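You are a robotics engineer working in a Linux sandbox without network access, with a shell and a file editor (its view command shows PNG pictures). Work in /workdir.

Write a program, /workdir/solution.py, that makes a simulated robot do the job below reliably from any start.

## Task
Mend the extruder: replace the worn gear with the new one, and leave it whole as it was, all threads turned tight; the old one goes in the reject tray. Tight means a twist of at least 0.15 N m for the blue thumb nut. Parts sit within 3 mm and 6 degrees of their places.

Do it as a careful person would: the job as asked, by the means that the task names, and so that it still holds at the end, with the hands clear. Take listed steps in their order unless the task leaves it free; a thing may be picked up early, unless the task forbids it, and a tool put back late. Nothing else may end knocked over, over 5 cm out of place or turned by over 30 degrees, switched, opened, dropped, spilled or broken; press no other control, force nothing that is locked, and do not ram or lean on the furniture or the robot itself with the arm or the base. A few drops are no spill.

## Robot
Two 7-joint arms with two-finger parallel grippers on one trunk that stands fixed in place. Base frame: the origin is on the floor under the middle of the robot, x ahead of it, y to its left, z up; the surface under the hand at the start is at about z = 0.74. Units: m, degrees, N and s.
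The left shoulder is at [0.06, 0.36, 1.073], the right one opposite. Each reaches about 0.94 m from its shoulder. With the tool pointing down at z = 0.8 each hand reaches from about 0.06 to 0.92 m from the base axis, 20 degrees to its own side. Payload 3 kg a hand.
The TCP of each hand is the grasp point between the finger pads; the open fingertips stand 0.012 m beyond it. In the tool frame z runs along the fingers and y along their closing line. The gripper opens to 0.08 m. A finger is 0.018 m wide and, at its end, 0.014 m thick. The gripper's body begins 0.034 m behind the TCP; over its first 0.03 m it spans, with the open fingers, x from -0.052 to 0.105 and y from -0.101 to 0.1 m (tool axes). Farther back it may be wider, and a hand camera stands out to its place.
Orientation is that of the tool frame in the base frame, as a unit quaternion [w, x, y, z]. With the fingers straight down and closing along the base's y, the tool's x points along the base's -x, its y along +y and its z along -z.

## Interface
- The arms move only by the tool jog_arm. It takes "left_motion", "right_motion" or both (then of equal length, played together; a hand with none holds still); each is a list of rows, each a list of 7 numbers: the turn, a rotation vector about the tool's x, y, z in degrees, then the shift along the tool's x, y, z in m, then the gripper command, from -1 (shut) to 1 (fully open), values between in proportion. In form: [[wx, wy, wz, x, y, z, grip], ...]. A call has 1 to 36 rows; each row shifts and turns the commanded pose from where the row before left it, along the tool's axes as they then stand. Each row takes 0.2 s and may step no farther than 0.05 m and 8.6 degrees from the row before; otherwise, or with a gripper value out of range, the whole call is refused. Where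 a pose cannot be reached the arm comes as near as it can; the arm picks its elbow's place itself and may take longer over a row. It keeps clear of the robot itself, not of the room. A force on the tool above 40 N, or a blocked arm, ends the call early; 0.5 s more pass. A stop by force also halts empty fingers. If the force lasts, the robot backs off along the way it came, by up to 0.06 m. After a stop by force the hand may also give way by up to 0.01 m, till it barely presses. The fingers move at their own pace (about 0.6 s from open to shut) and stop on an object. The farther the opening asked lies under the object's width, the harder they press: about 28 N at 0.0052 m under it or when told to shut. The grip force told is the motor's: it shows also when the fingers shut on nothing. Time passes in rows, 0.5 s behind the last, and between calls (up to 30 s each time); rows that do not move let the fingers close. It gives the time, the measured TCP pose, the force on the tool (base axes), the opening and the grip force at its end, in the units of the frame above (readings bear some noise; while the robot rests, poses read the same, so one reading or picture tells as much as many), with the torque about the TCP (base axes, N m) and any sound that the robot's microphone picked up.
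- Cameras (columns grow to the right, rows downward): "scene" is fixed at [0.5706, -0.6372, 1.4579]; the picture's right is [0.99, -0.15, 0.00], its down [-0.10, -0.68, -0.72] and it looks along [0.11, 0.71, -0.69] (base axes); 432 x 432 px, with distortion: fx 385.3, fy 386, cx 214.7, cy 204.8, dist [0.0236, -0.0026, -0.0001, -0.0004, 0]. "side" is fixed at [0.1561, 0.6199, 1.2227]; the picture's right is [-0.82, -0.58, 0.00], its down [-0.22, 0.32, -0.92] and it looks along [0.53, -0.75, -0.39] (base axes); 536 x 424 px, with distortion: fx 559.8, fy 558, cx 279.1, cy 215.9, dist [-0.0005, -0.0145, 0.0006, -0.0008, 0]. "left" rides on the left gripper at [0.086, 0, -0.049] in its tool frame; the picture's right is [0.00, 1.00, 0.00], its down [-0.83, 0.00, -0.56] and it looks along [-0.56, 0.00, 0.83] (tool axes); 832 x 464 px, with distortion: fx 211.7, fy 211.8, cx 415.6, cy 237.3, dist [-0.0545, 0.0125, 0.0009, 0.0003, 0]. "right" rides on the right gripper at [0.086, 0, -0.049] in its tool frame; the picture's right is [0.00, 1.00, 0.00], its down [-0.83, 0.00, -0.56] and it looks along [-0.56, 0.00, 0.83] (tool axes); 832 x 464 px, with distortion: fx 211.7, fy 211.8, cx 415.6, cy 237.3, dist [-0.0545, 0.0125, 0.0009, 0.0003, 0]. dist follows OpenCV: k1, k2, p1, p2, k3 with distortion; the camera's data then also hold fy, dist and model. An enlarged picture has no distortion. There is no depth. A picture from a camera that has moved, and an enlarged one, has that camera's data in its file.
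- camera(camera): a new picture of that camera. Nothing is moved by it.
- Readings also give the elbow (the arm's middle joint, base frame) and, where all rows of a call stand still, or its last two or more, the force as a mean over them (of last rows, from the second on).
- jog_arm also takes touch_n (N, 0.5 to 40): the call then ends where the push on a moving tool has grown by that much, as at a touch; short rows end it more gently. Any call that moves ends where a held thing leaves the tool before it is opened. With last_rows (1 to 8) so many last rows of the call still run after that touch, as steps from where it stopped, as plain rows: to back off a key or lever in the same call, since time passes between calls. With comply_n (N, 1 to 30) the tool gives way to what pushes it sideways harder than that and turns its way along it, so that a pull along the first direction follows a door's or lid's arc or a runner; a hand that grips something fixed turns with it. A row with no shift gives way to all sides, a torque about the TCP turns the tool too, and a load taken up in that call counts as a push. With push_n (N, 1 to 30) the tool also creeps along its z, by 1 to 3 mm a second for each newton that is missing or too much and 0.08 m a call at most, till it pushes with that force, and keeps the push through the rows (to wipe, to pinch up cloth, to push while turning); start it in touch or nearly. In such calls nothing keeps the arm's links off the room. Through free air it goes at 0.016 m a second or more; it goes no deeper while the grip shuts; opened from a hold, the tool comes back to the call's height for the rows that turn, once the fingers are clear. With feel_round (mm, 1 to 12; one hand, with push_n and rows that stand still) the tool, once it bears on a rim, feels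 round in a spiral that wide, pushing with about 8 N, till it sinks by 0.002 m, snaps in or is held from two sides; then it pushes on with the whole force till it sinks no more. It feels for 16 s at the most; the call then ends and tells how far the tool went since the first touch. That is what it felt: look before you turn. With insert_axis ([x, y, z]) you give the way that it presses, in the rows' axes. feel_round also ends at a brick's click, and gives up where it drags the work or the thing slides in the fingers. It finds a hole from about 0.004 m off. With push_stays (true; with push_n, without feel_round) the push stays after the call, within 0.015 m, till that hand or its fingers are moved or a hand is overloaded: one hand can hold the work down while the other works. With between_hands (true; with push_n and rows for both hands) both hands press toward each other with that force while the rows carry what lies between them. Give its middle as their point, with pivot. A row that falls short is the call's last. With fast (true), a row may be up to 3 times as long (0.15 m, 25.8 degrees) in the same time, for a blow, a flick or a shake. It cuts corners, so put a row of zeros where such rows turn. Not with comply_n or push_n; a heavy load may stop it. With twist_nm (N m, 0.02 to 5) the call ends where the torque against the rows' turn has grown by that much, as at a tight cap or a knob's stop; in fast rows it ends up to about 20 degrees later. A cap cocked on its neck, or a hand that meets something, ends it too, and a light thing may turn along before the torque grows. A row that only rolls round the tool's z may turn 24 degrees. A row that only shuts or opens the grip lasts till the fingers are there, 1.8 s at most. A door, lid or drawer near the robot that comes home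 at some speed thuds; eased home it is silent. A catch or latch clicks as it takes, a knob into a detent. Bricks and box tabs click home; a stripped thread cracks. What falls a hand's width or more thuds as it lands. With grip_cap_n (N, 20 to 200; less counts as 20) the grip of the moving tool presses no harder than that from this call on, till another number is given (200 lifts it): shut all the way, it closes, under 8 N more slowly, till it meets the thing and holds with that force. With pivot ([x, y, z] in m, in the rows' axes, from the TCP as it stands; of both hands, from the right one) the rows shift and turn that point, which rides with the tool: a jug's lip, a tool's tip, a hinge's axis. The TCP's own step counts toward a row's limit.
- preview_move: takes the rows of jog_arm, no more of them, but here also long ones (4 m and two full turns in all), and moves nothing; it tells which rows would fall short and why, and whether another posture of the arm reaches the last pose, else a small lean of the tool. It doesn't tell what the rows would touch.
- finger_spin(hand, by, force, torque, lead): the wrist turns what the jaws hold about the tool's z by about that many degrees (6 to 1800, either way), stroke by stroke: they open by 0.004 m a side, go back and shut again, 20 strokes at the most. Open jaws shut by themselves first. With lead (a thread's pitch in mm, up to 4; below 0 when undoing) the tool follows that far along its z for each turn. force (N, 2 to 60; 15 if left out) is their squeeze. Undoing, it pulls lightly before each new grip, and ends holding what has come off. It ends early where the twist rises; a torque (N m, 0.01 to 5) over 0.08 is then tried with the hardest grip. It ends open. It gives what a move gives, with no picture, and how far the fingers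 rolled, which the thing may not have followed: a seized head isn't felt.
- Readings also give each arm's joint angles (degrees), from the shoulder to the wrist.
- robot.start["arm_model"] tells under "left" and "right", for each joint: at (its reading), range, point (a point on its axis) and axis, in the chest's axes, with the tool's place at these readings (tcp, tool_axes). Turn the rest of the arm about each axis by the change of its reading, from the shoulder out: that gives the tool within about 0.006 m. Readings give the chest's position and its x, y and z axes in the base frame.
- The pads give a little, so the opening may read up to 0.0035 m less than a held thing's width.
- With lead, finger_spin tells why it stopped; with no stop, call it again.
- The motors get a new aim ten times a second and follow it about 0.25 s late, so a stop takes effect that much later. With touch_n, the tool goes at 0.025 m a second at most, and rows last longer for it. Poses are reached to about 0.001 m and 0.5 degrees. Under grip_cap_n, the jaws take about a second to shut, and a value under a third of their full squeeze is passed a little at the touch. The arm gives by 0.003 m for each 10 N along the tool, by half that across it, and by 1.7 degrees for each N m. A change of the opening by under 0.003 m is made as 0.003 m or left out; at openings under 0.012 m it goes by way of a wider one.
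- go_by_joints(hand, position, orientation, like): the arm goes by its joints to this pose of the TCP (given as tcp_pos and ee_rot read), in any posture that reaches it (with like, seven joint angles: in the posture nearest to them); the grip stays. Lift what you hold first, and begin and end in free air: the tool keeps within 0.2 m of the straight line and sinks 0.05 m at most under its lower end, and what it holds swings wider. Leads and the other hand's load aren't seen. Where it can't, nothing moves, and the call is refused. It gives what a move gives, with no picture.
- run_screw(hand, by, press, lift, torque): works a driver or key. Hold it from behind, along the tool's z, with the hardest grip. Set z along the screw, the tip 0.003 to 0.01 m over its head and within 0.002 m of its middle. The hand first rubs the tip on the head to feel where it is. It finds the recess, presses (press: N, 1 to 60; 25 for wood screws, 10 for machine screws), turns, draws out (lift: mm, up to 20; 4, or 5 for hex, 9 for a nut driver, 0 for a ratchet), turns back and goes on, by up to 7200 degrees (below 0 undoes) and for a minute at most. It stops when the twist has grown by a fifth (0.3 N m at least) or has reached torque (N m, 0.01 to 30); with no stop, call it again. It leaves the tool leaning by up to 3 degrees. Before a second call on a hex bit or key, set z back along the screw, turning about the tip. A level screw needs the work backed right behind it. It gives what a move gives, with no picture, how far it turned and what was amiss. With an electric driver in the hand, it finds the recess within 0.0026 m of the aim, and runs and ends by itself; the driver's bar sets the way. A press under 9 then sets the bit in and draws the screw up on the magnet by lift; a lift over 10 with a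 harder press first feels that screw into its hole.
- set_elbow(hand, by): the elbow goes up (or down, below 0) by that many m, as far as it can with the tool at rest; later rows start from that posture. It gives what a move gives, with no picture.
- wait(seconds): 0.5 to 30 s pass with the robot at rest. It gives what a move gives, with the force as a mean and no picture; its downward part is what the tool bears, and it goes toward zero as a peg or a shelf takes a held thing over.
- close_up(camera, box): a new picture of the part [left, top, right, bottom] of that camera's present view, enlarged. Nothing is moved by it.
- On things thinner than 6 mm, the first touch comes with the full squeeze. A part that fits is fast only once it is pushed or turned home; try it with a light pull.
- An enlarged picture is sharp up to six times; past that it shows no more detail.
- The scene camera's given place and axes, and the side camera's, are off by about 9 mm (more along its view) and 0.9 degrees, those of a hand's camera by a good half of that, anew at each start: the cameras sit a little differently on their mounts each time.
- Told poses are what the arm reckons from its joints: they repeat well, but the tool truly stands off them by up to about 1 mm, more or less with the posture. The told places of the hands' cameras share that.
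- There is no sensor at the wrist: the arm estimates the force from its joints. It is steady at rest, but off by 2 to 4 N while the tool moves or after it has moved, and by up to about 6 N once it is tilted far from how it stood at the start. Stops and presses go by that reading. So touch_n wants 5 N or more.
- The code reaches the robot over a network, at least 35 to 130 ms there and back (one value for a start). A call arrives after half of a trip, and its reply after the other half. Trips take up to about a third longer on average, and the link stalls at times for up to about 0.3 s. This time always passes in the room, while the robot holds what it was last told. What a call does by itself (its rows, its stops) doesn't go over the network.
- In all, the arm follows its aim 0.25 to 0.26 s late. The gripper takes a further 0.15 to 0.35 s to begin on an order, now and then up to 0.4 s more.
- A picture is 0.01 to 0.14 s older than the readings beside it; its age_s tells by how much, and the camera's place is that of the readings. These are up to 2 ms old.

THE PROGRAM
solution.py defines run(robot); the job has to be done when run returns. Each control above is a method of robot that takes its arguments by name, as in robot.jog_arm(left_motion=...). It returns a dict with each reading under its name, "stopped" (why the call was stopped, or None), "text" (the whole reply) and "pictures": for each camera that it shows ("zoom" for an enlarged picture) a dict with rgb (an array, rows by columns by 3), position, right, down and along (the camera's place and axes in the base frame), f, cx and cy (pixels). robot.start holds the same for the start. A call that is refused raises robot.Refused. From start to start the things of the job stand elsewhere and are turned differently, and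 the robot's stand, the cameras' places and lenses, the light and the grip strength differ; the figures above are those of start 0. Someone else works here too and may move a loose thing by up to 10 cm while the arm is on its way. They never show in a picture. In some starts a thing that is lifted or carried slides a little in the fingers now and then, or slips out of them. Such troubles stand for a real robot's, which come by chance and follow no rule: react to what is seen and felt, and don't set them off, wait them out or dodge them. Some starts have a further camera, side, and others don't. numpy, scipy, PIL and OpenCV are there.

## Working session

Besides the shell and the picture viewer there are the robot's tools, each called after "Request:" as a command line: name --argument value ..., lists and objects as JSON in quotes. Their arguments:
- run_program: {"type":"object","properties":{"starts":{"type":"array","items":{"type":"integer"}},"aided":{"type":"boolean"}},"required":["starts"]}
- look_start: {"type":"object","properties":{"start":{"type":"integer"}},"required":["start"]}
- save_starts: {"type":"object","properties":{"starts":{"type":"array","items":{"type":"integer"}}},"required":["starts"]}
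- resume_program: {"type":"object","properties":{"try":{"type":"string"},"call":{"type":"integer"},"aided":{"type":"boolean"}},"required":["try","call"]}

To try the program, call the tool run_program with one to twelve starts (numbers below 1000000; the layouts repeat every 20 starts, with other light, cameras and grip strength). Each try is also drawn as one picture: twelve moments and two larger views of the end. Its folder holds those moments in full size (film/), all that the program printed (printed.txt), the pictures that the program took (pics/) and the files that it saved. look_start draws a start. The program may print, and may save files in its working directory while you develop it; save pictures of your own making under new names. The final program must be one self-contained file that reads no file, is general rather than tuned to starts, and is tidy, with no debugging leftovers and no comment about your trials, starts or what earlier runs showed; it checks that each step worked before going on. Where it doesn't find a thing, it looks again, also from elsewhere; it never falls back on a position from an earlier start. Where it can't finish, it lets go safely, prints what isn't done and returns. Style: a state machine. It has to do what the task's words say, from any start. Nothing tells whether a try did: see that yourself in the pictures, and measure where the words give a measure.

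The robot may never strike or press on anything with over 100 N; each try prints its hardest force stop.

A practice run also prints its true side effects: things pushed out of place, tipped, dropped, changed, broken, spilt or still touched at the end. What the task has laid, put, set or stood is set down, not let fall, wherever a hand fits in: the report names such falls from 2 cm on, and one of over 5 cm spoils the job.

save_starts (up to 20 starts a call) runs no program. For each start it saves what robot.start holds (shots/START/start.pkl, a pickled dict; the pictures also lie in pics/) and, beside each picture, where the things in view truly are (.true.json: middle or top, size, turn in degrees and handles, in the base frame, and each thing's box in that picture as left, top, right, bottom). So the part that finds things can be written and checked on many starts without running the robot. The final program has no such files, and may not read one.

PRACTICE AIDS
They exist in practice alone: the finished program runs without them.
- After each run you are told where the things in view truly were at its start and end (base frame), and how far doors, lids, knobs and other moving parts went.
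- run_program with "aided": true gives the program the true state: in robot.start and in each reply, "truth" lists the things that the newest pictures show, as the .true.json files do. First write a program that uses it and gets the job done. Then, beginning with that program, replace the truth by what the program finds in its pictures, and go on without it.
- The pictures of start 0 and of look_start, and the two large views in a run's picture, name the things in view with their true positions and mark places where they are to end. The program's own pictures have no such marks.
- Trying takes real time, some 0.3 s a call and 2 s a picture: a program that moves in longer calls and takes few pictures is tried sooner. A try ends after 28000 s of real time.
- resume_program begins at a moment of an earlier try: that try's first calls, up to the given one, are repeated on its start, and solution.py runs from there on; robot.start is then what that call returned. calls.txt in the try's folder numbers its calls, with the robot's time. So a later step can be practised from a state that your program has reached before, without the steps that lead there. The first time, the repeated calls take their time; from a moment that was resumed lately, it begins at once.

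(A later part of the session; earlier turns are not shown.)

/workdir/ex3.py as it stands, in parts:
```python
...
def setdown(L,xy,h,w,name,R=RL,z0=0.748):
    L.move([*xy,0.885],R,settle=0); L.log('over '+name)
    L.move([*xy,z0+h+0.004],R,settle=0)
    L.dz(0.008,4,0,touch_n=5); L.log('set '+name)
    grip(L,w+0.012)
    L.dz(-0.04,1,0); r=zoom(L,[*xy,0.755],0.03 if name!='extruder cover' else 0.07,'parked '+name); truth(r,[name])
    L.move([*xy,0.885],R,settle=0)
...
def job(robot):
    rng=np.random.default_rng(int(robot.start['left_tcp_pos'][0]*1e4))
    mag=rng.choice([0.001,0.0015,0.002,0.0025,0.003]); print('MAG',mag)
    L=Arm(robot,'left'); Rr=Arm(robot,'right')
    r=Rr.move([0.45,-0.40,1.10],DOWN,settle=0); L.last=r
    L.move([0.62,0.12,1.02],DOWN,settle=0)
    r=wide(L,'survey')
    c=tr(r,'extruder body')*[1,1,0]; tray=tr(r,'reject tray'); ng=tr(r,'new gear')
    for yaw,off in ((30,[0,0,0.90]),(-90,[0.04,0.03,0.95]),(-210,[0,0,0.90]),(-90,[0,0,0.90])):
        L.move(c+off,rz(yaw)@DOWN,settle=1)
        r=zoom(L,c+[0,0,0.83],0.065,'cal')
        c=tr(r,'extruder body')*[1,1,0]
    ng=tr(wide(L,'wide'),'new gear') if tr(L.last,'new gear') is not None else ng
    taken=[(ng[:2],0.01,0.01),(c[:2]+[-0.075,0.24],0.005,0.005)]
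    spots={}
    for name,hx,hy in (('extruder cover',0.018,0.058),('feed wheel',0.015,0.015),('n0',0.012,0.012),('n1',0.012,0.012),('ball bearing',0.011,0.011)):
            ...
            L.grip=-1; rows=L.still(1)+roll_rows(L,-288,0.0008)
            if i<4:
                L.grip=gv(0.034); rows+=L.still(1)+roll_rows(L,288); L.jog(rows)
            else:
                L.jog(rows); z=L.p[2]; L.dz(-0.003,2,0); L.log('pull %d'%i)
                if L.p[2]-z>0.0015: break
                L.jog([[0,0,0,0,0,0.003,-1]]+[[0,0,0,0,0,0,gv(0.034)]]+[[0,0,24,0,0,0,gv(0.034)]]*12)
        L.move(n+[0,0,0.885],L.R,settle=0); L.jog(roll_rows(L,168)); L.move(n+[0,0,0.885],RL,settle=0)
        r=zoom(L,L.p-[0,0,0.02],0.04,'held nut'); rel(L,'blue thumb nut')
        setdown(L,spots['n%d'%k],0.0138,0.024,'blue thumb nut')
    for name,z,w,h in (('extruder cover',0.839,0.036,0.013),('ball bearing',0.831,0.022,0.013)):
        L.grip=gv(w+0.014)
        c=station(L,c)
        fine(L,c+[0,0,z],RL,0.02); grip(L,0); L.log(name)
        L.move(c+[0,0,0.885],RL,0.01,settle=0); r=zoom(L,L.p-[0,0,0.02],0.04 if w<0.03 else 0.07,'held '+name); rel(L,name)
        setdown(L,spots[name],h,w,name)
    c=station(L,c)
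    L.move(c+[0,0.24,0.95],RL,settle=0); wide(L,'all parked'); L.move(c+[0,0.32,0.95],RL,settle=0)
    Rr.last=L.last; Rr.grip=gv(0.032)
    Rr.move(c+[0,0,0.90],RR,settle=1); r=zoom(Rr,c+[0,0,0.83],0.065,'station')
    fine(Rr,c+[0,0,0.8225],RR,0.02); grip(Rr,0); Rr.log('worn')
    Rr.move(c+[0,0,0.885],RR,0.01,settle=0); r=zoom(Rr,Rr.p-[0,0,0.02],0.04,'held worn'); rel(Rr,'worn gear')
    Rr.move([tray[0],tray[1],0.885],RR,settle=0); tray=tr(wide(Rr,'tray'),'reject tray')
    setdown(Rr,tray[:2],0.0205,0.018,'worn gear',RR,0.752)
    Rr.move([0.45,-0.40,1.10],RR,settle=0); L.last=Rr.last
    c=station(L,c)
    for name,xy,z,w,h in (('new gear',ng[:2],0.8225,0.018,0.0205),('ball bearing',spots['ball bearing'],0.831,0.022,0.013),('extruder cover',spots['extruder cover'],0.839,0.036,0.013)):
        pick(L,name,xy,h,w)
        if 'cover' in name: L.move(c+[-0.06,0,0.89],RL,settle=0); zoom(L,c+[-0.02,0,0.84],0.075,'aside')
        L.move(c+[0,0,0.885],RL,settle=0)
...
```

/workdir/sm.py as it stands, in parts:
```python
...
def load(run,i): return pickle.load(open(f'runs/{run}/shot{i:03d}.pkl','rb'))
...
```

```bash
cd /workdir; grep -H -e '!!!' -e MAG runs/011*/printed.txt | cut -c1-250
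```

```text
runs/011_start1/printed.txt:MAG 0.002
runs/011_start1/printed.txt:!!! STOP 240.2 stopped in row 4 (left hand): it sank and bears again, or is held from two sides; the commanded pose is now the measured one
runs/011_start1/printed.txt:!!! t 240.2 [0.5859 0.0501 0.8214] [-89.8  -0.2  -0.6] F [0.4, -0.9, 2.4] M [0.12, 0.03, 0.27] op 0.0167 37.1 stop stopped in row 4 (left hand): it sank and bears again, or is ['the left tool went since the first touch: [-
runs/011_start1/printed.txt:!!! STOP 263.0 stopped in row 4 (left hand): it sank and bears again, or is held from two sides; the commanded pose is now the measured one
runs/011_start1/printed.txt:!!! t 263.0 [0.5858 0.0496 0.8299] [-89.8  -0.2  -0.3] F [0.5, -0.6, 0.4] M [0.03, 0.12, 0.19] op 0.0209 37.4 stop stopped in row 4 (left hand): it sank and bears again, or is ['the left tool went since the first touch: [-
runs/011_start1/printed.txt:!!! STOP 287.6 stopped in row 4 (left hand): it sank and bears again, or is held from two sides; the commanded pose is now the measured one
runs/011_start1/printed.txt:!!! t 287.6 [0.5849 0.0489 0.8384] [-90.2  -0.3  -0. ] F [-0.3, -1.5, 0.8] M [0.01, 0.02, 0.3] op 0.0356 38.0 stop stopped in row 4 (left hand): it sank and bears again, or is ['the left tool went since the first touch: [0
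runs/011_start1/printed.txt:!!! STOP 351.5 stopped in row 3 (left hand): the force on the tool passed its limit at 40 N (the readings are from after the stop); the commanded pose is now the measured one
runs/011_start1/printed.txt:!!! t 351.5 [0.5863 0.0964 0.8459] [57.4  0.1 -0.3] F [-1.3, -1.3, -1.5] M [0.07, 0.04, 0.22] op 0.0229 36.9 stop stopped in row 3 (left hand): the force on the tool passed i ['stops so far: 1, the hardest at 40 N']
runs/011_start1/printed.txt:!!! STOP 428.8 stopped in row 7 (left hand): the force on the tool passed its limit at 40 N (the readings are from after the stop); the commanded pose is now the measured one
runs/011_start1/printed.txt:!!! t 428.8 [0.587  0.0097 0.8456] [-100.7    0.2    0.1] F [-1.9, 0.6, 1.0] M [-0.13, 0.0, 0.23] op 0.0337 0.1 stop stopped in row 7 (left hand): the force on the tool passed i ['stops so far: 2, the hardest at 40 N']
runs/011_start10/printed.txt:MAG 0.0015
runs/011_start10/printed.txt:!!! STOP 235.9 stopped in row 5 (left hand): the force on the tool passed its limit at 40 N (the readings are from after the stop); the commanded pose is now the measured one
runs/011_start10/printed.txt:!!! t 235.9 [0.5632 0.3246 0.776 ] [-90.    0.2  -0. ] F [-0.7, 1.4, 0.1] M [-0.12, -0.05, -0.08] op 0.0338 0.3 stop stopped in row 5 (left hand): the force on the tool passed i ['stops so far: 1, the hardest at 40 N']
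runs/011_start10/printed.txt:!!! STOP 236.9 stopped in row 1 (left hand): the force on the tool passed its limit at 40 N (the readings are from after the stop); the commanded pose is now the measured one
runs/011_start10/printed.txt:!!! t 236.9 [0.5573 0.3239 0.7763] [-89.8  -0.2   0. ] F [-0.3, 1.3, 0.5] M [-0.16, -0.25, -0.19] op 0.0338 0.1 stop stopped in row 1 (left hand): the force on the tool passed i ['stops so far: 2, the hardest at 40 N']
runs/011_start10/printed.txt:!!! STOP 238.7 stopped in row 1 (left hand): the force on the tool passed its limit at 42 N (the readings are from after the stop); the commanded pose is now the measured one
runs/011_start10/printed.txt:!!! t 238.7 [0.5442 0.3212 0.7761] [-90.    0.2  -0. ] F [-0.6, 2.7, 3.0] M [-0.28, -0.16, -0.06] op 0.0101 0.1 stop stopped in row 1 (left hand): the force on the tool passed i ['stops so far: 3, the hardest at 42 N']
runs/011_start10/printed.txt:!!! STOP 270.3 stopped in row 4 (left hand): it sank and bears again, or is held from two sides; the commanded pose is now the measured one
runs/011_start10/printed.txt:!!! t 270.3 [0.5855 0.1501 0.8211] [-90.3   0.1  -0.2] F [-0.9, -0.1, 0.6] M [-0.04, -0.1, -0.07] op 0.0209 38.9 stop stopped in row 4 (left hand): it sank and bears again, or is ['the left tool went since the first touch
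runs/011_start10/printed.txt:!!! STOP 297.7 stopped in row 4 (left hand): it sank and bears again, or is held from two sides; the commanded pose is now the measured one
runs/011_start10/printed.txt:!!! t 297.7 [0.5847 0.149  0.838 ] [-89.9  -0.2   0. ] F [-1.4, 1.6, 2.7] M [-0.21, -0.32, -0.04] op 0.0356 38.6 stop stopped in row 4 (left hand): it sank and bears again, or is ['the left tool went since the first touch
runs/011_start10/printed.txt:!!! STOP 366.3 stopped in row 6 (left hand): the force on the tool passed its limit at 40 N (the readings are from after the stop); the commanded pose is now the measured one
runs/011_start10/printed.txt:!!! t 366.3 [0.5838 0.1964 0.8457] [-139.     0.3   -0.4] F [-2.0, 1.0, 1.7] M [-0.14, -0.45, -0.21] op 0.0342 0.2 stop stopped in row 6 (left hand): the force on the tool passed i ['stops so far: 4, the hardest at 42 N']
runs/011_start10/printed.txt:!!! STOP 392.0 stopped in row 2 (left hand): the force on the tool passed its limit at 40 N (the readings are from after the stop); the commanded pose is now the measured one
runs/011_start10/printed.txt:!!! t 392.0 [0.584  0.1048 0.8529] [-89.6   0.2   0.1] F [-1.9, -2.7, -4.5] M [-0.09, -0.37, -0.29] op 0.0227 39.1 stop stopped in row 2 (left hand): the force on the tool passed i ['stops so far: 5, the hardest at 42 N']
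runs/011_start11/printed.txt:MAG 0.0025
runs/011_start11/printed.txt:!!! STOP 246.8 stopped in row 4 (left hand): it sank and bears again, or is held from two sides; the commanded pose is now the measured one
runs/011_start11/printed.txt:!!! t 246.8 [0.5849 0.1    0.8219] [-90.1  -0.3   0.3] F [1.8, 1.3, -0.9] M [-0.13, 0.02, 0.16] op 0.0168 33.9 stop stopped in row 4 (left hand): it sank and bears again, or is ['the left tool went since the first touch: 
runs/011_start11/printed.txt:!!! STOP 269.6 stopped in row 4 (left hand): it sank and bears again, or is held from two sides; the commanded pose is now the measured one
runs/011_start11/printed.txt:!!! t 269.6 [0.5852 0.1001 0.8311] [-89.9  -0.4   0.2] F [1.4, 2.3, 1.5] M [-0.13, 0.09, 0.13] op 0.0208 34.2 stop stopped in row 4 (left hand): it sank and bears again, or is ['the left tool went since the first touch: [
runs/011_start11/printed.txt:!!! STOP 277.1 stopped in row 2 (left hand): the force on the tool passed its limit at 40 N (the readings are from after the stop); the commanded pose is now the measured one
runs/011_start11/printed.txt:!!! t 277.1 [0.6046 0.2591 0.7606] [-90.    0.   -0.2] F [1.6, -0.1, 1.0] M [0.02, 0.13, 0.01] op 0.0519 0.0 stop stopped in row 2 (left hand): the force on the tool passed i ['stops so far: 1, the hardest at 40 N']
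runs/011_start11/printed.txt:!!! STOP 293.5 stopped in row 4 (left hand): it sank and bears again, or is held from two sides; the commanded pose is now the measured one
runs/011_start11/printed.txt:!!! t 293.5 [0.585  0.1002 0.8394] [-90.4  -0.2  -0. ] F [0.5, 0.4, 1.7] M [-0.06, 0.08, 0.05] op 0.0357 33.8 stop stopped in row 4 (left hand): it sank and bears again, or is ['the left tool went since the first touch: [
runs/011_start11/printed.txt:!!! STOP 360.7 stopped in row 6 (left hand): the force on the tool passed its limit at 40 N (the readings are from after the stop); the commanded pose is now the measured one
runs/011_start11/printed.txt:!!! t 360.7 [0.5885 0.1462 0.846 ] [-134.2    0.6   -0.3] F [2.6, 1.9, 1.1] M [-0.16, 0.19, 0.0] op 0.034 0.1 stop stopped in row 6 (left hand): the force on the tool passed i ['stops so far: 2, the hardest at 40 N']
runs/011_start11/printed.txt:!!! STOP 450.2 stopped in row 13 (left hand): the force on the tool passed its limit at 40 N (the readings are from after the stop); the commanded pose is now the measured one
runs/011_start11/printed.txt:!!! t 450.2 [0.5922 0.0563 0.846 ] [28.2  0.1  0.1] F [0.7, -0.1, -0.2] M [0.07, 0.05, 0.07] op 0.0342 0.0 stop stopped in row 13 (left hand): the force on the tool passed  ['stops so far: 3, the hardest at 40 N']
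runs/011_start11/printed.txt:!!! STOP 456.9 stopped in row 3 (left hand): the force on the tool passed its limit at 40 N (the readings are from after the stop); the commanded pose is now the measured one
runs/011_start11/printed.txt:!!! t 456.9 [0.5911 0.0553 0.8463] [109.4   0.   -0. ] F [1.6, 1.4, 0.0] M [-0.1, 0.17, 0.03] op 0.0342 0.1 stop stopped in row 3 (left hand): the force on the tool passed i ['stops so far: 4, the hardest at 40 N']
runs/011_start13/printed.txt:MAG 0.0025
runs/011_start17/printed.txt:MAG 0.0015
runs/011_start17/printed.txt:!!! STOP 196.5 stopped in row 7 (left hand): the held thing left the tool; the commanded pose is now the measured one
runs/011_start17/printed.txt:!!! t 196.5 [0.6167 0.2262 0.8858] [-90.   -0.2  -0.2] F [0.3, -1.4, -0.9] M [0.11, 0.08, 0.06] op 0.0 26.2 stop stopped in row 7 (left hand): the held thing left the tool;  ['heard: thud']
runs/011_start2/printed.txt:MAG 0.0025
runs/011_start3/printed.txt:MAG 0.0025
runs/011_start3/printed.txt:!!! STOP 94.5 stopped in row 3 (left hand): the force on the tool passed its limit at 40 N (the readings are from after the stop); the commanded pose is now the measured one
runs/011_start3/printed.txt:!!! t 94.5 [0.494  0.1304 0.7671] [-89.8   0.4   0.1] F [0.0, -0.7, 0.4] M [0.01, 0.02, -0.01] op 0.0222 36.9 stop stopped in row 3 (left hand): the force on the tool passed i ['stops so far: 1, the hardest at 40 N']
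runs/011_start3/printed.txt:!!! STOP 251.8 stopped in row 4 (left hand): it sank and bears again, or is held from two sides; the commanded pose is now the measured one
runs/011_start3/printed.txt:!!! t 251.8 [ 0.5319 -0.0163  0.8295] [-90.2  -0.5  -0. ] F [0.9, 1.0, 2.9] M [-0.11, 0.12, 0.11] op 0.016 37.2 stop stopped in row 4 (left hand): it sank and bears again, or is ['the left tool went since the first touch: 
runs/011_start3/printed.txt:!!! STOP 276.3 stopped in row 4 (left hand): it sank and bears again, or is held from two sides; the commanded pose is now the measured one
runs/011_start3/printed.txt:!!! t 276.3 [ 0.5349 -0.0006  0.8377] [-90.   -0.2  -0.6] F [-0.3, 0.3, 4.0] M [-0.06, 0.04, 0.12] op 0.0207 37.6 stop stopped in row 4 (left hand): it sank and bears again, or is ['the left tool went since the first touch
runs/011_start3/printed.txt:!!! STOP 300.1 stopped in row 4 (left hand): it sank and bears again, or is held from two sides; the commanded pose is now the measured one
runs/011_start3/printed.txt:!!! t 300.1 [ 0.5346 -0.0008  0.8463] [-90.3  -0.3  -0.3] F [0.1, 2.8, 0.5] M [-0.36, 0.12, 0.04] op 0.0355 36.9 stop stopped in row 4 (left hand): it sank and bears again, or is ['the left tool went since the first touch:
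runs/011_start3/printed.txt:!!! STOP 320.5 stopped in row 4 (left hand): it sank and bears again, or is held from two sides; the commanded pose is now the measured one
runs/011_start3/printed.txt:!!! t 320.5 [0.5354 0.0455 0.8558] [-90.   -0.5  -0.2] F [3.5, 1.3, 0.0] M [-0.31, 0.15, -0.11] op 0.0226 37.9 stop stopped in row 4 (left hand): it sank and bears again, or is ['the left tool went since the first touch: [
runs/011_start3/printed.txt:!!! STOP 410.8 stopped in row 6 (left hand): the force on the tool passed its limit at 487 N (the readings are from after the stop); the commanded pose is now the measured one
runs/011_start3/printed.txt:!!! t 410.8 [ 0.5901 -0.0721  0.9888] [-37.3 -12.9  -6.5] F [-1.3, 5.1, 5.9] M [-0.43, 0.17, -0.24] op 0.0 22.6 stop stopped in row 6 (left hand): the force on the tool passed i ['heard: thud', 'stops so far: 2, the hardes
runs/011_start4/printed.txt:MAG 0.0025
runs/011_start4/printed.txt:!!! STOP 244.9 stopped in row 4 (left hand): it sank and bears again, or is held from two sides; the commanded pose is now the measured one
runs/011_start4/printed.txt:!!! t 244.9 [0.4849 0.0985 0.8221] [-90.2  -0.4  -0.2] F [-1.4, 2.8, 2.7] M [-0.23, 0.31, 0.2] op 0.0169 37.8 stop stopped in row 4 (left hand): it sank and bears again, or is ['the left tool went since the first touch: [-
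runs/011_start4/printed.txt:!!! STOP 268.6 stopped in row 4 (left hand): it sank and bears again, or is held from two sides; the commanded pose is now the measured one
runs/011_start4/printed.txt:!!! t 268.6 [0.4852 0.0995 0.8312] [-90.2  -0.5  -0.5] F [0.7, 0.2, -0.7] M [-0.1, 0.45, 0.13] op 0.0209 38.3 stop stopped in row 4 (left hand): it sank and bears again, or is ['the left tool went since the first touch: [0
runs/011_start4/printed.txt:!!! STOP 291.1 stopped in row 4 (left hand): it sank and bears again, or is held from two sides; the commanded pose is now the measured one
runs/011_start4/printed.txt:!!! t 291.1 [0.4857 0.0994 0.8389] [-90.2  -0.1  -0.2] F [-1.3, 2.0, 1.2] M [-0.32, 0.09, 0.23] op 0.0356 37.6 stop stopped in row 4 (left hand): it sank and bears again, or is ['the left tool went since the first touch: [
runs/011_start4/printed.txt:!!! STOP 354.3 stopped in row 5 (left hand): the force on the tool passed its limit at 40 N (the readings are from after the stop); the commanded pose is now the measured one
runs/011_start4/printed.txt:!!! t 354.3 [0.4826 0.1436 0.8461] [-160.2   -0.3    0.1] F [0.5, 0.7, 0.2] M [-0.18, 0.48, -0.08] op 0.0337 0.1 stop stopped in row 5 (left hand): the force on the tool passed i ['stops so far: 1, the hardest at 40 N']
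runs/011_start4/printed.txt:!!! STOP 355.4 stopped in row 1 (left hand): the force on the tool passed its limit at 40 N (the readings are from after the stop); the commanded pose is now the measured one
runs/011_start4/printed.txt:!!! t 355.4 [0.4816 0.1461 0.8461] [-160.    -0.2   -0.2] F [-0.1, 5.6, -1.3] M [-0.37, 0.11, -0.04] op 0.0232 38.1 stop stopped in row 1 (left hand): the force on the tool passed i ['stops so far: 2, the hardest at 40 N']
runs/011_start4/printed.txt:!!! STOP 369.3 stopped in row 4 (left hand): the force on the tool passed its limit at 40 N (the readings are from after the stop); the commanded pose is now the measured one
runs/011_start4/printed.txt:!!! t 369.3 [0.4812 0.1458 0.846 ] [113.4  -0.2   0.1] F [-0.7, 1.7, -2.1] M [-0.12, 0.2, 0.12] op 0.0337 0.2 stop stopped in row 4 (left hand): the force on the tool passed i ['stops so far: 3, the hardest at 40 N']
runs/011_start4/printed.txt:!!! STOP 462.7 stopped in row 4 (left hand): it sank and bears again, or is held from two sides; the commanded pose is now the measured one
runs/011_start4/printed.txt:!!! t 462.7 [0.4918 0.1094 0.8533] [-90.6  -0.2  -0.1] F [0.2, 1.7, 3.9] M [-0.11, 0.13, 0.0] op 0.0291 38.0 stop stopped in row 4 (left hand): it sank and bears again, or is ['the left tool went since the first touch: [-0
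runs/011_start5/printed.txt:MAG 0.0025
runs/011_start5/printed.txt:!!! STOP 270.1 stopped in row 4 (left hand): it sank and bears again, or is held from two sides; the commanded pose is now the measured one
runs/011_start5/printed.txt:!!! t 270.1 [0.6861 0.1031 0.8307] [-90.2  -0.8   0.5] F [-0.8, -0.3, 2.7] M [-0.05, -0.05, 0.05] op 0.0211 28.9 stop stopped in row 4 (left hand): it sank and bears again, or is ['the left tool went since the first touch:
runs/011_start5/printed.txt:!!! STOP 294.2 stopped in row 4 (left hand): it sank and bears again, or is held from two sides; the commanded pose is now the measured one
runs/011_start5/printed.txt:!!! t 294.2 [0.6866 0.1015 0.8431] [-90.2  -0.4  -0.1] F [0.0, 1.2, 1.2] M [-0.23, -0.22, 0.11] op 0.0353 28.4 stop stopped in row 4 (left hand): it sank and bears again, or is ['the left tool went since the first touch: [
runs/011_start5/printed.txt:!!! STOP 363.0 stopped in row 12 (left hand): the force on the tool passed its limit at 40 N (the readings are from after the stop); the commanded pose is now the measured one
runs/011_start5/printed.txt:!!! t 363.0 [0.6884 0.1495 0.8457] [ 7.   0.2 -0.6] F [-0.6, -0.1, 0.3] M [-0.03, -0.01, -0.02] op 0.0344 0.6 stop stopped in row 12 (left hand): the force on the tool passed  ['stops so far: 1, the hardest at 40 N']
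runs/011_start5/printed.txt:!!! STOP 384.0 stopped in row 4 (left hand): the held thing left the tool; the commanded pose is now the measured one
runs/011_start5/printed.txt:!!! t 384.0 [0.715  0.1681 0.8808] [-90.3   0.2  -0.3] F [-0.8, 1.1, 0.7] M [-0.18, -0.19, -0.02] op 0.0 23.2 stop stopped in row 4 (left hand): the held thing left the tool;  ['heard: thud', 'stops so far: 1, the hardest 
runs/011_start6/printed.txt:MAG 0.003
runs/011_start6/printed.txt:!!! STOP 240.7 stopped in row 4 (left hand): it sank and bears again, or is held from two sides; the commanded pose is now the measured one
runs/011_start6/printed.txt:!!! t 240.7 [0.6353 0.05   0.8221] [-90.   -0.2  -0.3] F [-0.3, 0.4, 0.9] M [-0.05, 0.02, 0.18] op 0.0166 38.7 stop stopped in row 4 (left hand): it sank and bears again, or is ['the left tool went since the first touch: [
runs/011_start6/printed.txt:!!! STOP 264.1 stopped in row 4 (left hand): it sank and bears again, or is held from two sides; the commanded pose is now the measured one
runs/011_start6/printed.txt:!!! t 264.1 [0.6352 0.0498 0.8309] [-90.1   0.2  -0.3] F [-0.9, -0.4, 2.2] M [-0.09, -0.15, 0.29] op 0.0207 38.8 stop stopped in row 4 (left hand): it sank and bears again, or is ['the left tool went since the first touch:
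runs/011_start6/printed.txt:!!! STOP 286.5 stopped in row 4 (left hand): it sank and bears again, or is held from two sides; the commanded pose is now the measured one
runs/011_start6/printed.txt:!!! t 286.5 [0.6348 0.0485 0.8389] [-90.    0.2  -0.2] F [-0.2, 1.6, 1.8] M [-0.28, 0.05, 0.19] op 0.0355 39.1 stop stopped in row 4 (left hand): it sank and bears again, or is ['the left tool went since the first touch: [
runs/011_start6/printed.txt:!!! STOP 348.6 stopped in row 11 (left hand): the force on the tool passed its limit at 40 N (the readings are from after the stop); the commanded pose is now the measured one
runs/011_start6/printed.txt:!!! t 348.6 [0.6369 0.0958 0.846 ] [-22.8   0.   -0.2] F [-1.2, 0.9, 1.2] M [0.02, -0.11, 0.03] op 0.0337 0.1 stop stopped in row 11 (left hand): the force on the tool passed  ['stops so far: 1, the hardest at 40 N']
runs/011_start6/printed.txt:!!! STOP 394.7 stopped in row 7 (left hand): the force on the tool passed its limit at 40 N (the readings are from after the stop); the commanded pose is now the measured one
runs/011_start6/printed.txt:!!! t 394.7 [0.636  0.0067 0.8539] [-49.2  -0.4  -0.2] F [-1.8, 0.0, 3.5] M [-0.07, -0.06, 0.12] op 0.0237 38.1 stop stopped in row 7 (left hand): the force on the tool passed i ['heard: thud', 'stops so far: 2, the hardes
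runs/011_start7/printed.txt:MAG 0.0025
runs/011_start7/printed.txt:!!! STOP 253.8 stopped in row 4 (left hand): it sank and bears again, or is held from two sides; the commanded pose is now the measured one
runs/011_start7/printed.txt:!!! t 253.8 [0.6843 0.0459 0.8222] [-90.    0.    0.3] F [-0.5, -0.1, 1.1] M [0.15, 0.0, 0.1] op 0.0171 29.9 stop stopped in row 4 (left hand): it sank and bears again, or is ['the left tool went since the first touch: [-0
runs/011_start7/printed.txt:!!! STOP 296.8 stopped in row 4 (left hand): it sank and bears again, or is held from two sides; the commanded pose is now the measured one
runs/011_start7/printed.txt:!!! t 296.8 [0.6846 0.0509 0.838 ] [-90.4  -0.1   0.1] F [-0.1, 0.0, 0.7] M [0.22, 0.03, 0.1] op 0.0355 29.5 stop stopped in row 4 (left hand): it sank and bears again, or is ['the left tool went since the first touch: [0.
runs/011_start7/printed.txt:!!! STOP 354.5 stopped in row 7 (left hand): the force on the tool passed its limit at 40 N (the readings are from after the stop); the commanded pose is now the measured one
runs/011_start7/printed.txt:!!! t 354.5 [0.6866 0.0977 0.8461] [-120.    -0.1   -0.2] F [0.1, -0.4, -0.3] M [0.03, 0.26, 0.1] op 0.0338 0.1 stop stopped in row 7 (left hand): the force on the tool passed i ['stops so far: 1, the hardest at 40 N']
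runs/011_start7/printed.txt:!!! STOP 485.7 stopped in row 4 (left hand): it sank and bears again, or is held from two sides; the commanded pose is now the measured one
runs/011_start7/printed.txt:!!! t 485.7 [0.6496 0.0413 0.854 ] [-90.   -0.3  -0.2] F [0.2, -1.6, 2.5] M [0.32, 0.02, -0.02] op 0.0285 30.7 stop stopped in row 4 (left hand): it sank and bears again, or is ['the left tool went since the first touch: [
runs/011_start9/printed.txt:MAG 0.001
runs/011_start9/printed.txt:!!! STOP 281.8 stopped in row 4 (left hand): it sank and bears again, or is held from two sides; the commanded pose is now the measured one
runs/011_start9/printed.txt:!!! t 281.8 [0.5344 0.1504 0.8395] [-90.2  -0.2  -0. ] F [0.7, 1.7, 1.6] M [-0.09, 0.02, 0.1] op 0.0352 40.0 stop stopped in row 4 (left hand): it sank and bears again, or is ['the left tool went since the first touch: [-0
runs/011_start9/printed.txt:!!! STOP 298.1 stopped in row 2 (left hand): the force on the tool passed its limit at 40 N (the readings are from after the stop); the commanded pose is now the measured one
runs/011_start9/printed.txt:!!! t 298.1 [0.535  0.197  0.8518] [-90.    0.2  -0.1] F [1.3, 3.7, -4.4] M [-0.33, 0.22, 0.2] op 0.0226 40.2 stop stopped in row 2 (left hand): the force on the tool passed i ['stops so far: 1, the hardest at 40 N']
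runs/011_start9/printed.txt:!!! STOP 425.0 stopped in row 13 (left hand): the force on the tool passed its limit at 40 N (the readings are from after the stop); the commanded pose is now the measured one
runs/011_start9/printed.txt:!!! t 425.0 [0.5352 0.1097 0.8455] [43.9  0.  -0. ] F [2.6, 1.5, 0.4] M [-0.35, 0.29, 0.1] op 0.0337 0.0 stop stopped in row 13 (left hand): the force on the tool passed  ['stops so far: 2, the hardest at 40 N']
runs/011_start9/printed.txt:!!! STOP 430.9 stopped in row 4 (left hand): the force on the tool passed its limit at 40 N (the readings are from after the stop); the commanded pose is now the measured one
runs/011_start9/printed.txt:!!! t 430.9 [0.5357 0.1088 0.8455] [142.2   0.3   0.2] F [1.2, 1.8, 0.8] M [-0.29, 0.25, 0.05] op 0.0337 0.1 stop stopped in row 4 (left hand): the force on the tool passed i ['stops so far: 3, the hardest at 40 N']
runs/011_start9/printed.txt:!!! STOP 481.0 stopped in row 4 (left hand): it sank and bears again, or is held from two sides; the commanded pose is now the measured one
runs/011_start9/printed.txt:!!! t 481.0 [0.5341 0.1544 0.8517] [-90.5  -0.1   0.1] F [2.1, 0.3, 2.8] M [-0.14, 0.35, 0.13] op 0.029 40.2 stop stopped in row 4 (left hand): it sank and bears again, or is ['the left tool went since the first touch: [0.
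```

```bash
cd /workdir; cat > /tmp/f.sh <<'E'
#!/bin/bash
sed -E "s/ stop  \[\]//; s/stop stopped in row ([0-9]+) \(.* hand\): the force on the tool changed/TOUCH/; s/M \[[^]]*\] //; s/'stops so far[^']*'//; s/stop stopped in row [0-9]+ \(left hand\): //; s/extruder //; s/blue thumb //"
E
chmod +x /tmp/f.sh; for s in 1 4 5 6 7 9 10 11; do echo "== $s"; grep -A4 -e 'offset' runs/011_start$s/printed.txt | grep -e offset -e '^insert ' | /tmp/f.sh | awk '/offset/{gsub(/[][]/,""); o=sprintf("off %.1f %.1f",$2,$3); next} {gsub(/[][]/,""); printf "%s z=%s | ", o, $6} END{print ""}'; done; echo; grep -h inhand runs/011_start{1,4,5,6,7,9,10,11,17}/printed.txt | sed -E 's/extruder //; s/blue thumb //; s/ball //; s/feed //; s/new gear/new/; s/worn gear/worn/; s/[][]//g' | awk '{a[$2]=a[$2] sprintf("(%.1f %.1f %.1f t%s) ",$3,$4,$5,$7)} END{for(k in a) print k, a[k]}'
```

```text
== 1
off 0.7 -1.9 z=0.8701 | off 1.0 1.7 z=0.8626 | off -1.8 0.9 z=0.8634 | off 1.6 -1.2 z=0.8523 | off -1.7 1.1 z=0.8526 | off 1.3 -1.5 z=0.8592 | 
== 4
off 2.0 -1.5 z=0.8708 | off -1.3 -2.2 z=0.8636 | off 0.4 2.5 z=0.8638 | off -1.9 -1.7 z=0.8511 | off -1.3 -2.2 z=0.86 | off 1.2 2.2 z=0.8623 | 
== 5
off -0.1 -2.5 z=0.8215 | off -2.5 0.2 z=0.8628 | off 2.5 0.3 z=0.8679 | off 2.5 0.4 z=0.8526 | 
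== 6
off 2.2 2.1 z=0.8709 | off 2.0 -2.2 z=0.8634 | off -3.0 0.0 z=0.8639 | off 2.9 -0.5 z=0.8524 | off 0.5 3.0 z=0.8521 | off 2.3 -1.9 z=0.8633 | 
== 7
off 0.7 2.4 z=0.8708 | off -0.3 -2.5 z=0.8306 | off -1.0 -2.3 z=0.8632 | off 2.5 -0.4 z=0.8523 | off -2.5 0.5 z=0.8527 | off -2.2 1.1 z=0.863 | 
== 9
off 0.7 -0.7 z=0.8227 | off 0.3 -1.0 z=0.8304 | off 0.5 0.8 z=0.8644 | off 0.8 0.6 z=0.8518 | off 0.3 1.0 z=0.8519 | off 0.2 -1.0 z=0.8616 | 
== 10
off 1.5 -0.3 z=0.8182 | off -0.1 -1.5 z=0.863 | off -1.4 0.6 z=0.8631 | off -1.4 -0.5 z=0.8524 | off 1.2 -0.9 z=0.8529 | off -0.4 1.4 z=0.854 | 
== 11
off -2.5 -0.2 z=0.8705 | off -2.3 -1.0 z=0.8636 | off 1.2 2.2 z=0.8643 | off 2.5 -0.1 z=0.8524 | off 2.3 0.9 z=0.853 | off 2.2 1.3 z=0.8516 | 

new (-0.4 -0.5 -11.8 t0) (0.4 0.5 -12.7 t0) (0.3 -1.4 -12.0 t1) (0.1 0.2 -12.1 t0) (-0.3 4.6 -12.4 t1) (0.4 -0.1 -12.6 t0) (-46.6 169.7 -128.3 t0) (-0.2 0.1 -12.2 t1) 
nut (-0.3 0.0 -9.8 t0) (-0.4 0.2 -9.2 t0) (-0.7 0.5 -6.4 t1) (-0.2 -0.9 -6.4 t0) (-0.4 0.3 -11.0 t0) (0.5 0.6 -9.8 t0) (0.2 0.9 -6.3 t1) (2.7 4.0 -35.6 t0) (-0.5 -2.2 -9.9 t0) (-0.5 -0.9 -11.2 t0) (0.1 0.0 -6.6 t0) (-0.4 -0.4 -10.0 t0) (0.2 0.3 -10.1 t0) (0.3 0.2 -6.1 t1) (0.8 -0.1 -5.8 t1) (0.2 -0.8 -10.1 t0) (0.5 0.2 -9.8 t1) (0.0 -1.1 -6.4 t0) (-0.3 -1.7 -5.8 t0) (0.3 -1.4 -10.6 t1) (-0.7 -0.2 -10.0 t0) (0.4 0.2 -6.7 t0) (-0.3 -0.5 -5.6 t1) (0.2 -0.5 -9.7 t0) (0.0 -0.2 -9.7 t0) (0.5 -0.5 -7.0 t1) (0.1 -0.3 -7.3 t0) (0.4 0.3 -9.3 t0) (0.1 -0.2 -10.3 t0) (0.0 -0.2 -7.0 t0) (-0.3 0.0 -5.9 t1) (0.7 -0.3 -10.1 t0) (0.7 -0.6 -9.4 t0) 
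wheel (-0.6 -0.2 -6.0 t0) (-108.0 173.9 -120.6 t0) (-0.1 0.4 -5.4 t0) (0.3 0.0 -4.2 t5) (-0.8 0.7 -6.2 t0) (-0.1 0.1 -7.1 t1) (0.4 -0.1 -6.0 t0) (0.0 0.0 -6.4 t1) (-0.3 0.4 -5.8 t0) (-0.2 -0.2 -6.8 t0) (0.8 -0.8 -4.1 t1) (-0.5 0.3 -6.2 t1) (0.0 0.4 -5.1 t0) (0.3 0.8 -6.2 t1) (-24.5 166.1 -121.2 t0) (0.3 0.1 -6.4 t0) 
bearing (-0.6 -0.5 -9.6 t0) (-0.1 0.5 -9.4 t0) (0.3 -0.9 -9.0 t0) (-0.2 0.2 -10.1 t2) (0.2 0.2 -8.8 t0) (-0.2 -0.9 -9.1 t2) (-0.2 -0.2 -10.2 t1) (-0.2 0.3 -8.6 t0) (-0.3 -0.8 -9.2 t0) (-0.2 -1.1 -9.2 t1) (0.1 -0.5 -9.2 t0) (0.5 0.2 -8.5 t1) (-0.1 0.1 -9.5 t0) (-0.1 -0.3 -9.1 t4) (-0.2 -0.7 -9.1 t0) (0.1 -0.6 -9.4 t1) (-0.4 -0.2 -9.5 t0) 
worn (0.1 0.2 -12.7 t0) (0.0 0.1 -11.3 t0) (0.9 -0.2 -12.0 t0) (0.1 -0.8 -12.6 t0) (-0.2 -1.4 -12.3 t0) (-0.1 -1.2 -12.1 t0) (0.0 1.2 -12.9 t0) (0.6 0.7 -12.4 t0) 
cover (0.0 -1.3 -8.9 t0) (-0.5 0.0 -8.6 t0) (-0.1 1.6 -10.9 t0) (-0.1 -0.4 -9.6 t0) (-0.4 -0.5 -9.0 t1) (-0.3 0.8 -14.8 t0) (0.4 -0.3 -8.8 t0) (-0.6 0.8 -9.3 t1) (0.5 -0.5 -9.8 t0) (-0.5 0.9 -8.5 t0) (-0.3 -0.2 -9.3 t1) (-0.5 0.2 -9.1 t0) (-0.4 -0.4 -9.5 t1) (0.8 0.6 -8.6 t0) (-0.6 -0.6 -10.0 t0) (-0.1 0.1 -9.9 t1) (-0.1 0.7 -9.7 t1) 
```

```bash
cd /workdir; /tmp/f.sh < runs/011_start3/printed.txt | awk '/picked new gear/{p=1} p' | grep -v -e 'STOP' -e '^!!!' | head -16 | cut -c1-200; echo; /tmp/f.sh < runs/011_start10/printed.txt | grep -B3 -A6 'STOP 235.9' | cut -c1-160; python3 - <<'E'
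import pickle,glob
for f in sorted(glob.glob('/workdir/runs/011_start10/shot*.pkl')):
    d=pickle.load(open(f,'rb'))
    g=[t['centre'] for t in d['truth'] if t['name']=='new gear']
    if g and (('last' not in dir()) or g!=last): print(f[-7:],d['tag'],g); last=g
E
```

```text
picked new gear t 230.5 [0.511  0.206  0.7682] [-90.    0.4  -0.2] F [-1.4, -0.7, 1.8] op 0.016 36.9 stop  []
lifted t 231.7 [0.5104 0.2066 0.8847] [-90.   0.  -0.] F [1.6, 2.4, -1.9] op 0.016 37.2 stop  []
    T new gear [0.511, 0.209, 0.873] -91.0 91
   inhand new gear [  0.4   1.5 -11. ] -91.0 91
   offset [-1.4422 -2.0421  0.    ]
above new gear t 234.3 [ 0.533  -0.0043  0.8747] [-90.   -0.2  -0. ] F [-1.3, -0.1, 0.5] op 0.016 36.9 stop  []
insert t 235.5 [ 0.5333 -0.0054  0.8709] [-90.   0.  -0.] F [-0.8, 0.9, -0.5] op 0.016 37.4 TOUCH  []
    T new gear [0.533, -0.003, 0.859] -91.0 91
    T body [0.535, -0.001, 0.799] -90.0 0
FEEL t 251.8 [ 0.5319 -0.0163  0.8295] [-90.2  -0.5  -0. ] F [0.9, 1.0, 2.9] op 0.016 37.2 it sank and bears again, or is ['the left tool went since the first touch: [-0.0017, -0.0109, -0.0409]', ]
    T new gear [0.532, -0.014, 0.818] -92.0 91
    T body [0.535, -0.001, 0.799] -90.0 0
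insert2 t 252.9 [ 0.532  -0.0164  0.8295] [-90.2  -0.5  -0. ] F [0.9, 0.9, 2.3] op 0.016 36.9 TOUCH  []
    T new gear [0.532, -0.014, 0.818] -91.0 91
    T body [0.535, -0.001, 0.799] -90.0 0
    T new gear [0.532, -0.014, 0.818] -90.0 90

over worn gear t 219.2 [ 0.5149 -0.0896  0.885 ] [90.2  0.1 -0.4] F [1.0, -1.1, -0.5] op 0.0169 39.2
set worn gear t 221.8 [ 0.5154 -0.09    0.7722] [89.5  0.  -0. ] F [0.8, -0.2, -0.2] op 0.0169 38.8 TOUCH []
    T worn gear [0.516, -0.089, 0.76] -91.0 0
!!! STOP 235.9 stopped in row 5 (left hand): the force on the tool passed its limit at 40 N (the readings are from after the stop); the commanded pose is now th
!!! t 235.9 [0.5632 0.3246 0.776 ] [-90.    0.2  -0. ] F [-0.7, 1.4, 0.1] op 0.0338 0.3 the force on the tool passed i []
!!! STOP 236.9 stopped in row 1 (left hand): the force on the tool passed its limit at 40 N (the readings are from after the stop); the commanded pose is now th
!!! t 236.9 [0.5573 0.3239 0.7763] [-89.8  -0.2   0. ] F [-0.3, 1.3, 0.5] op 0.0338 0.1 the force on the tool passed i []
!!! STOP 238.7 stopped in row 1 (left hand): the force on the tool passed its limit at 42 N (the readings are from after the stop); the commanded pose is now th
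!!! t 238.7 [0.5442 0.3212 0.7761] [-90.    0.2  -0. ] F [-0.6, 2.7, 3.0] op 0.0101 0.1 the force on the tool passed i []
picked new gear t 238.7 [0.5442 0.3212 0.7761] [-90.    0.2  -0. ] F [-0.6, 2.7, 3.0] op 0.0101 0.1 the force on the tool passed i []
001.pkl survey [[0.621, 0.334, 0.756]]
028.pkl pick new gear [[0.544, 0.321, 0.756]]
029.pkl before new gear [[0.538, 0.319, 0.756]]
```

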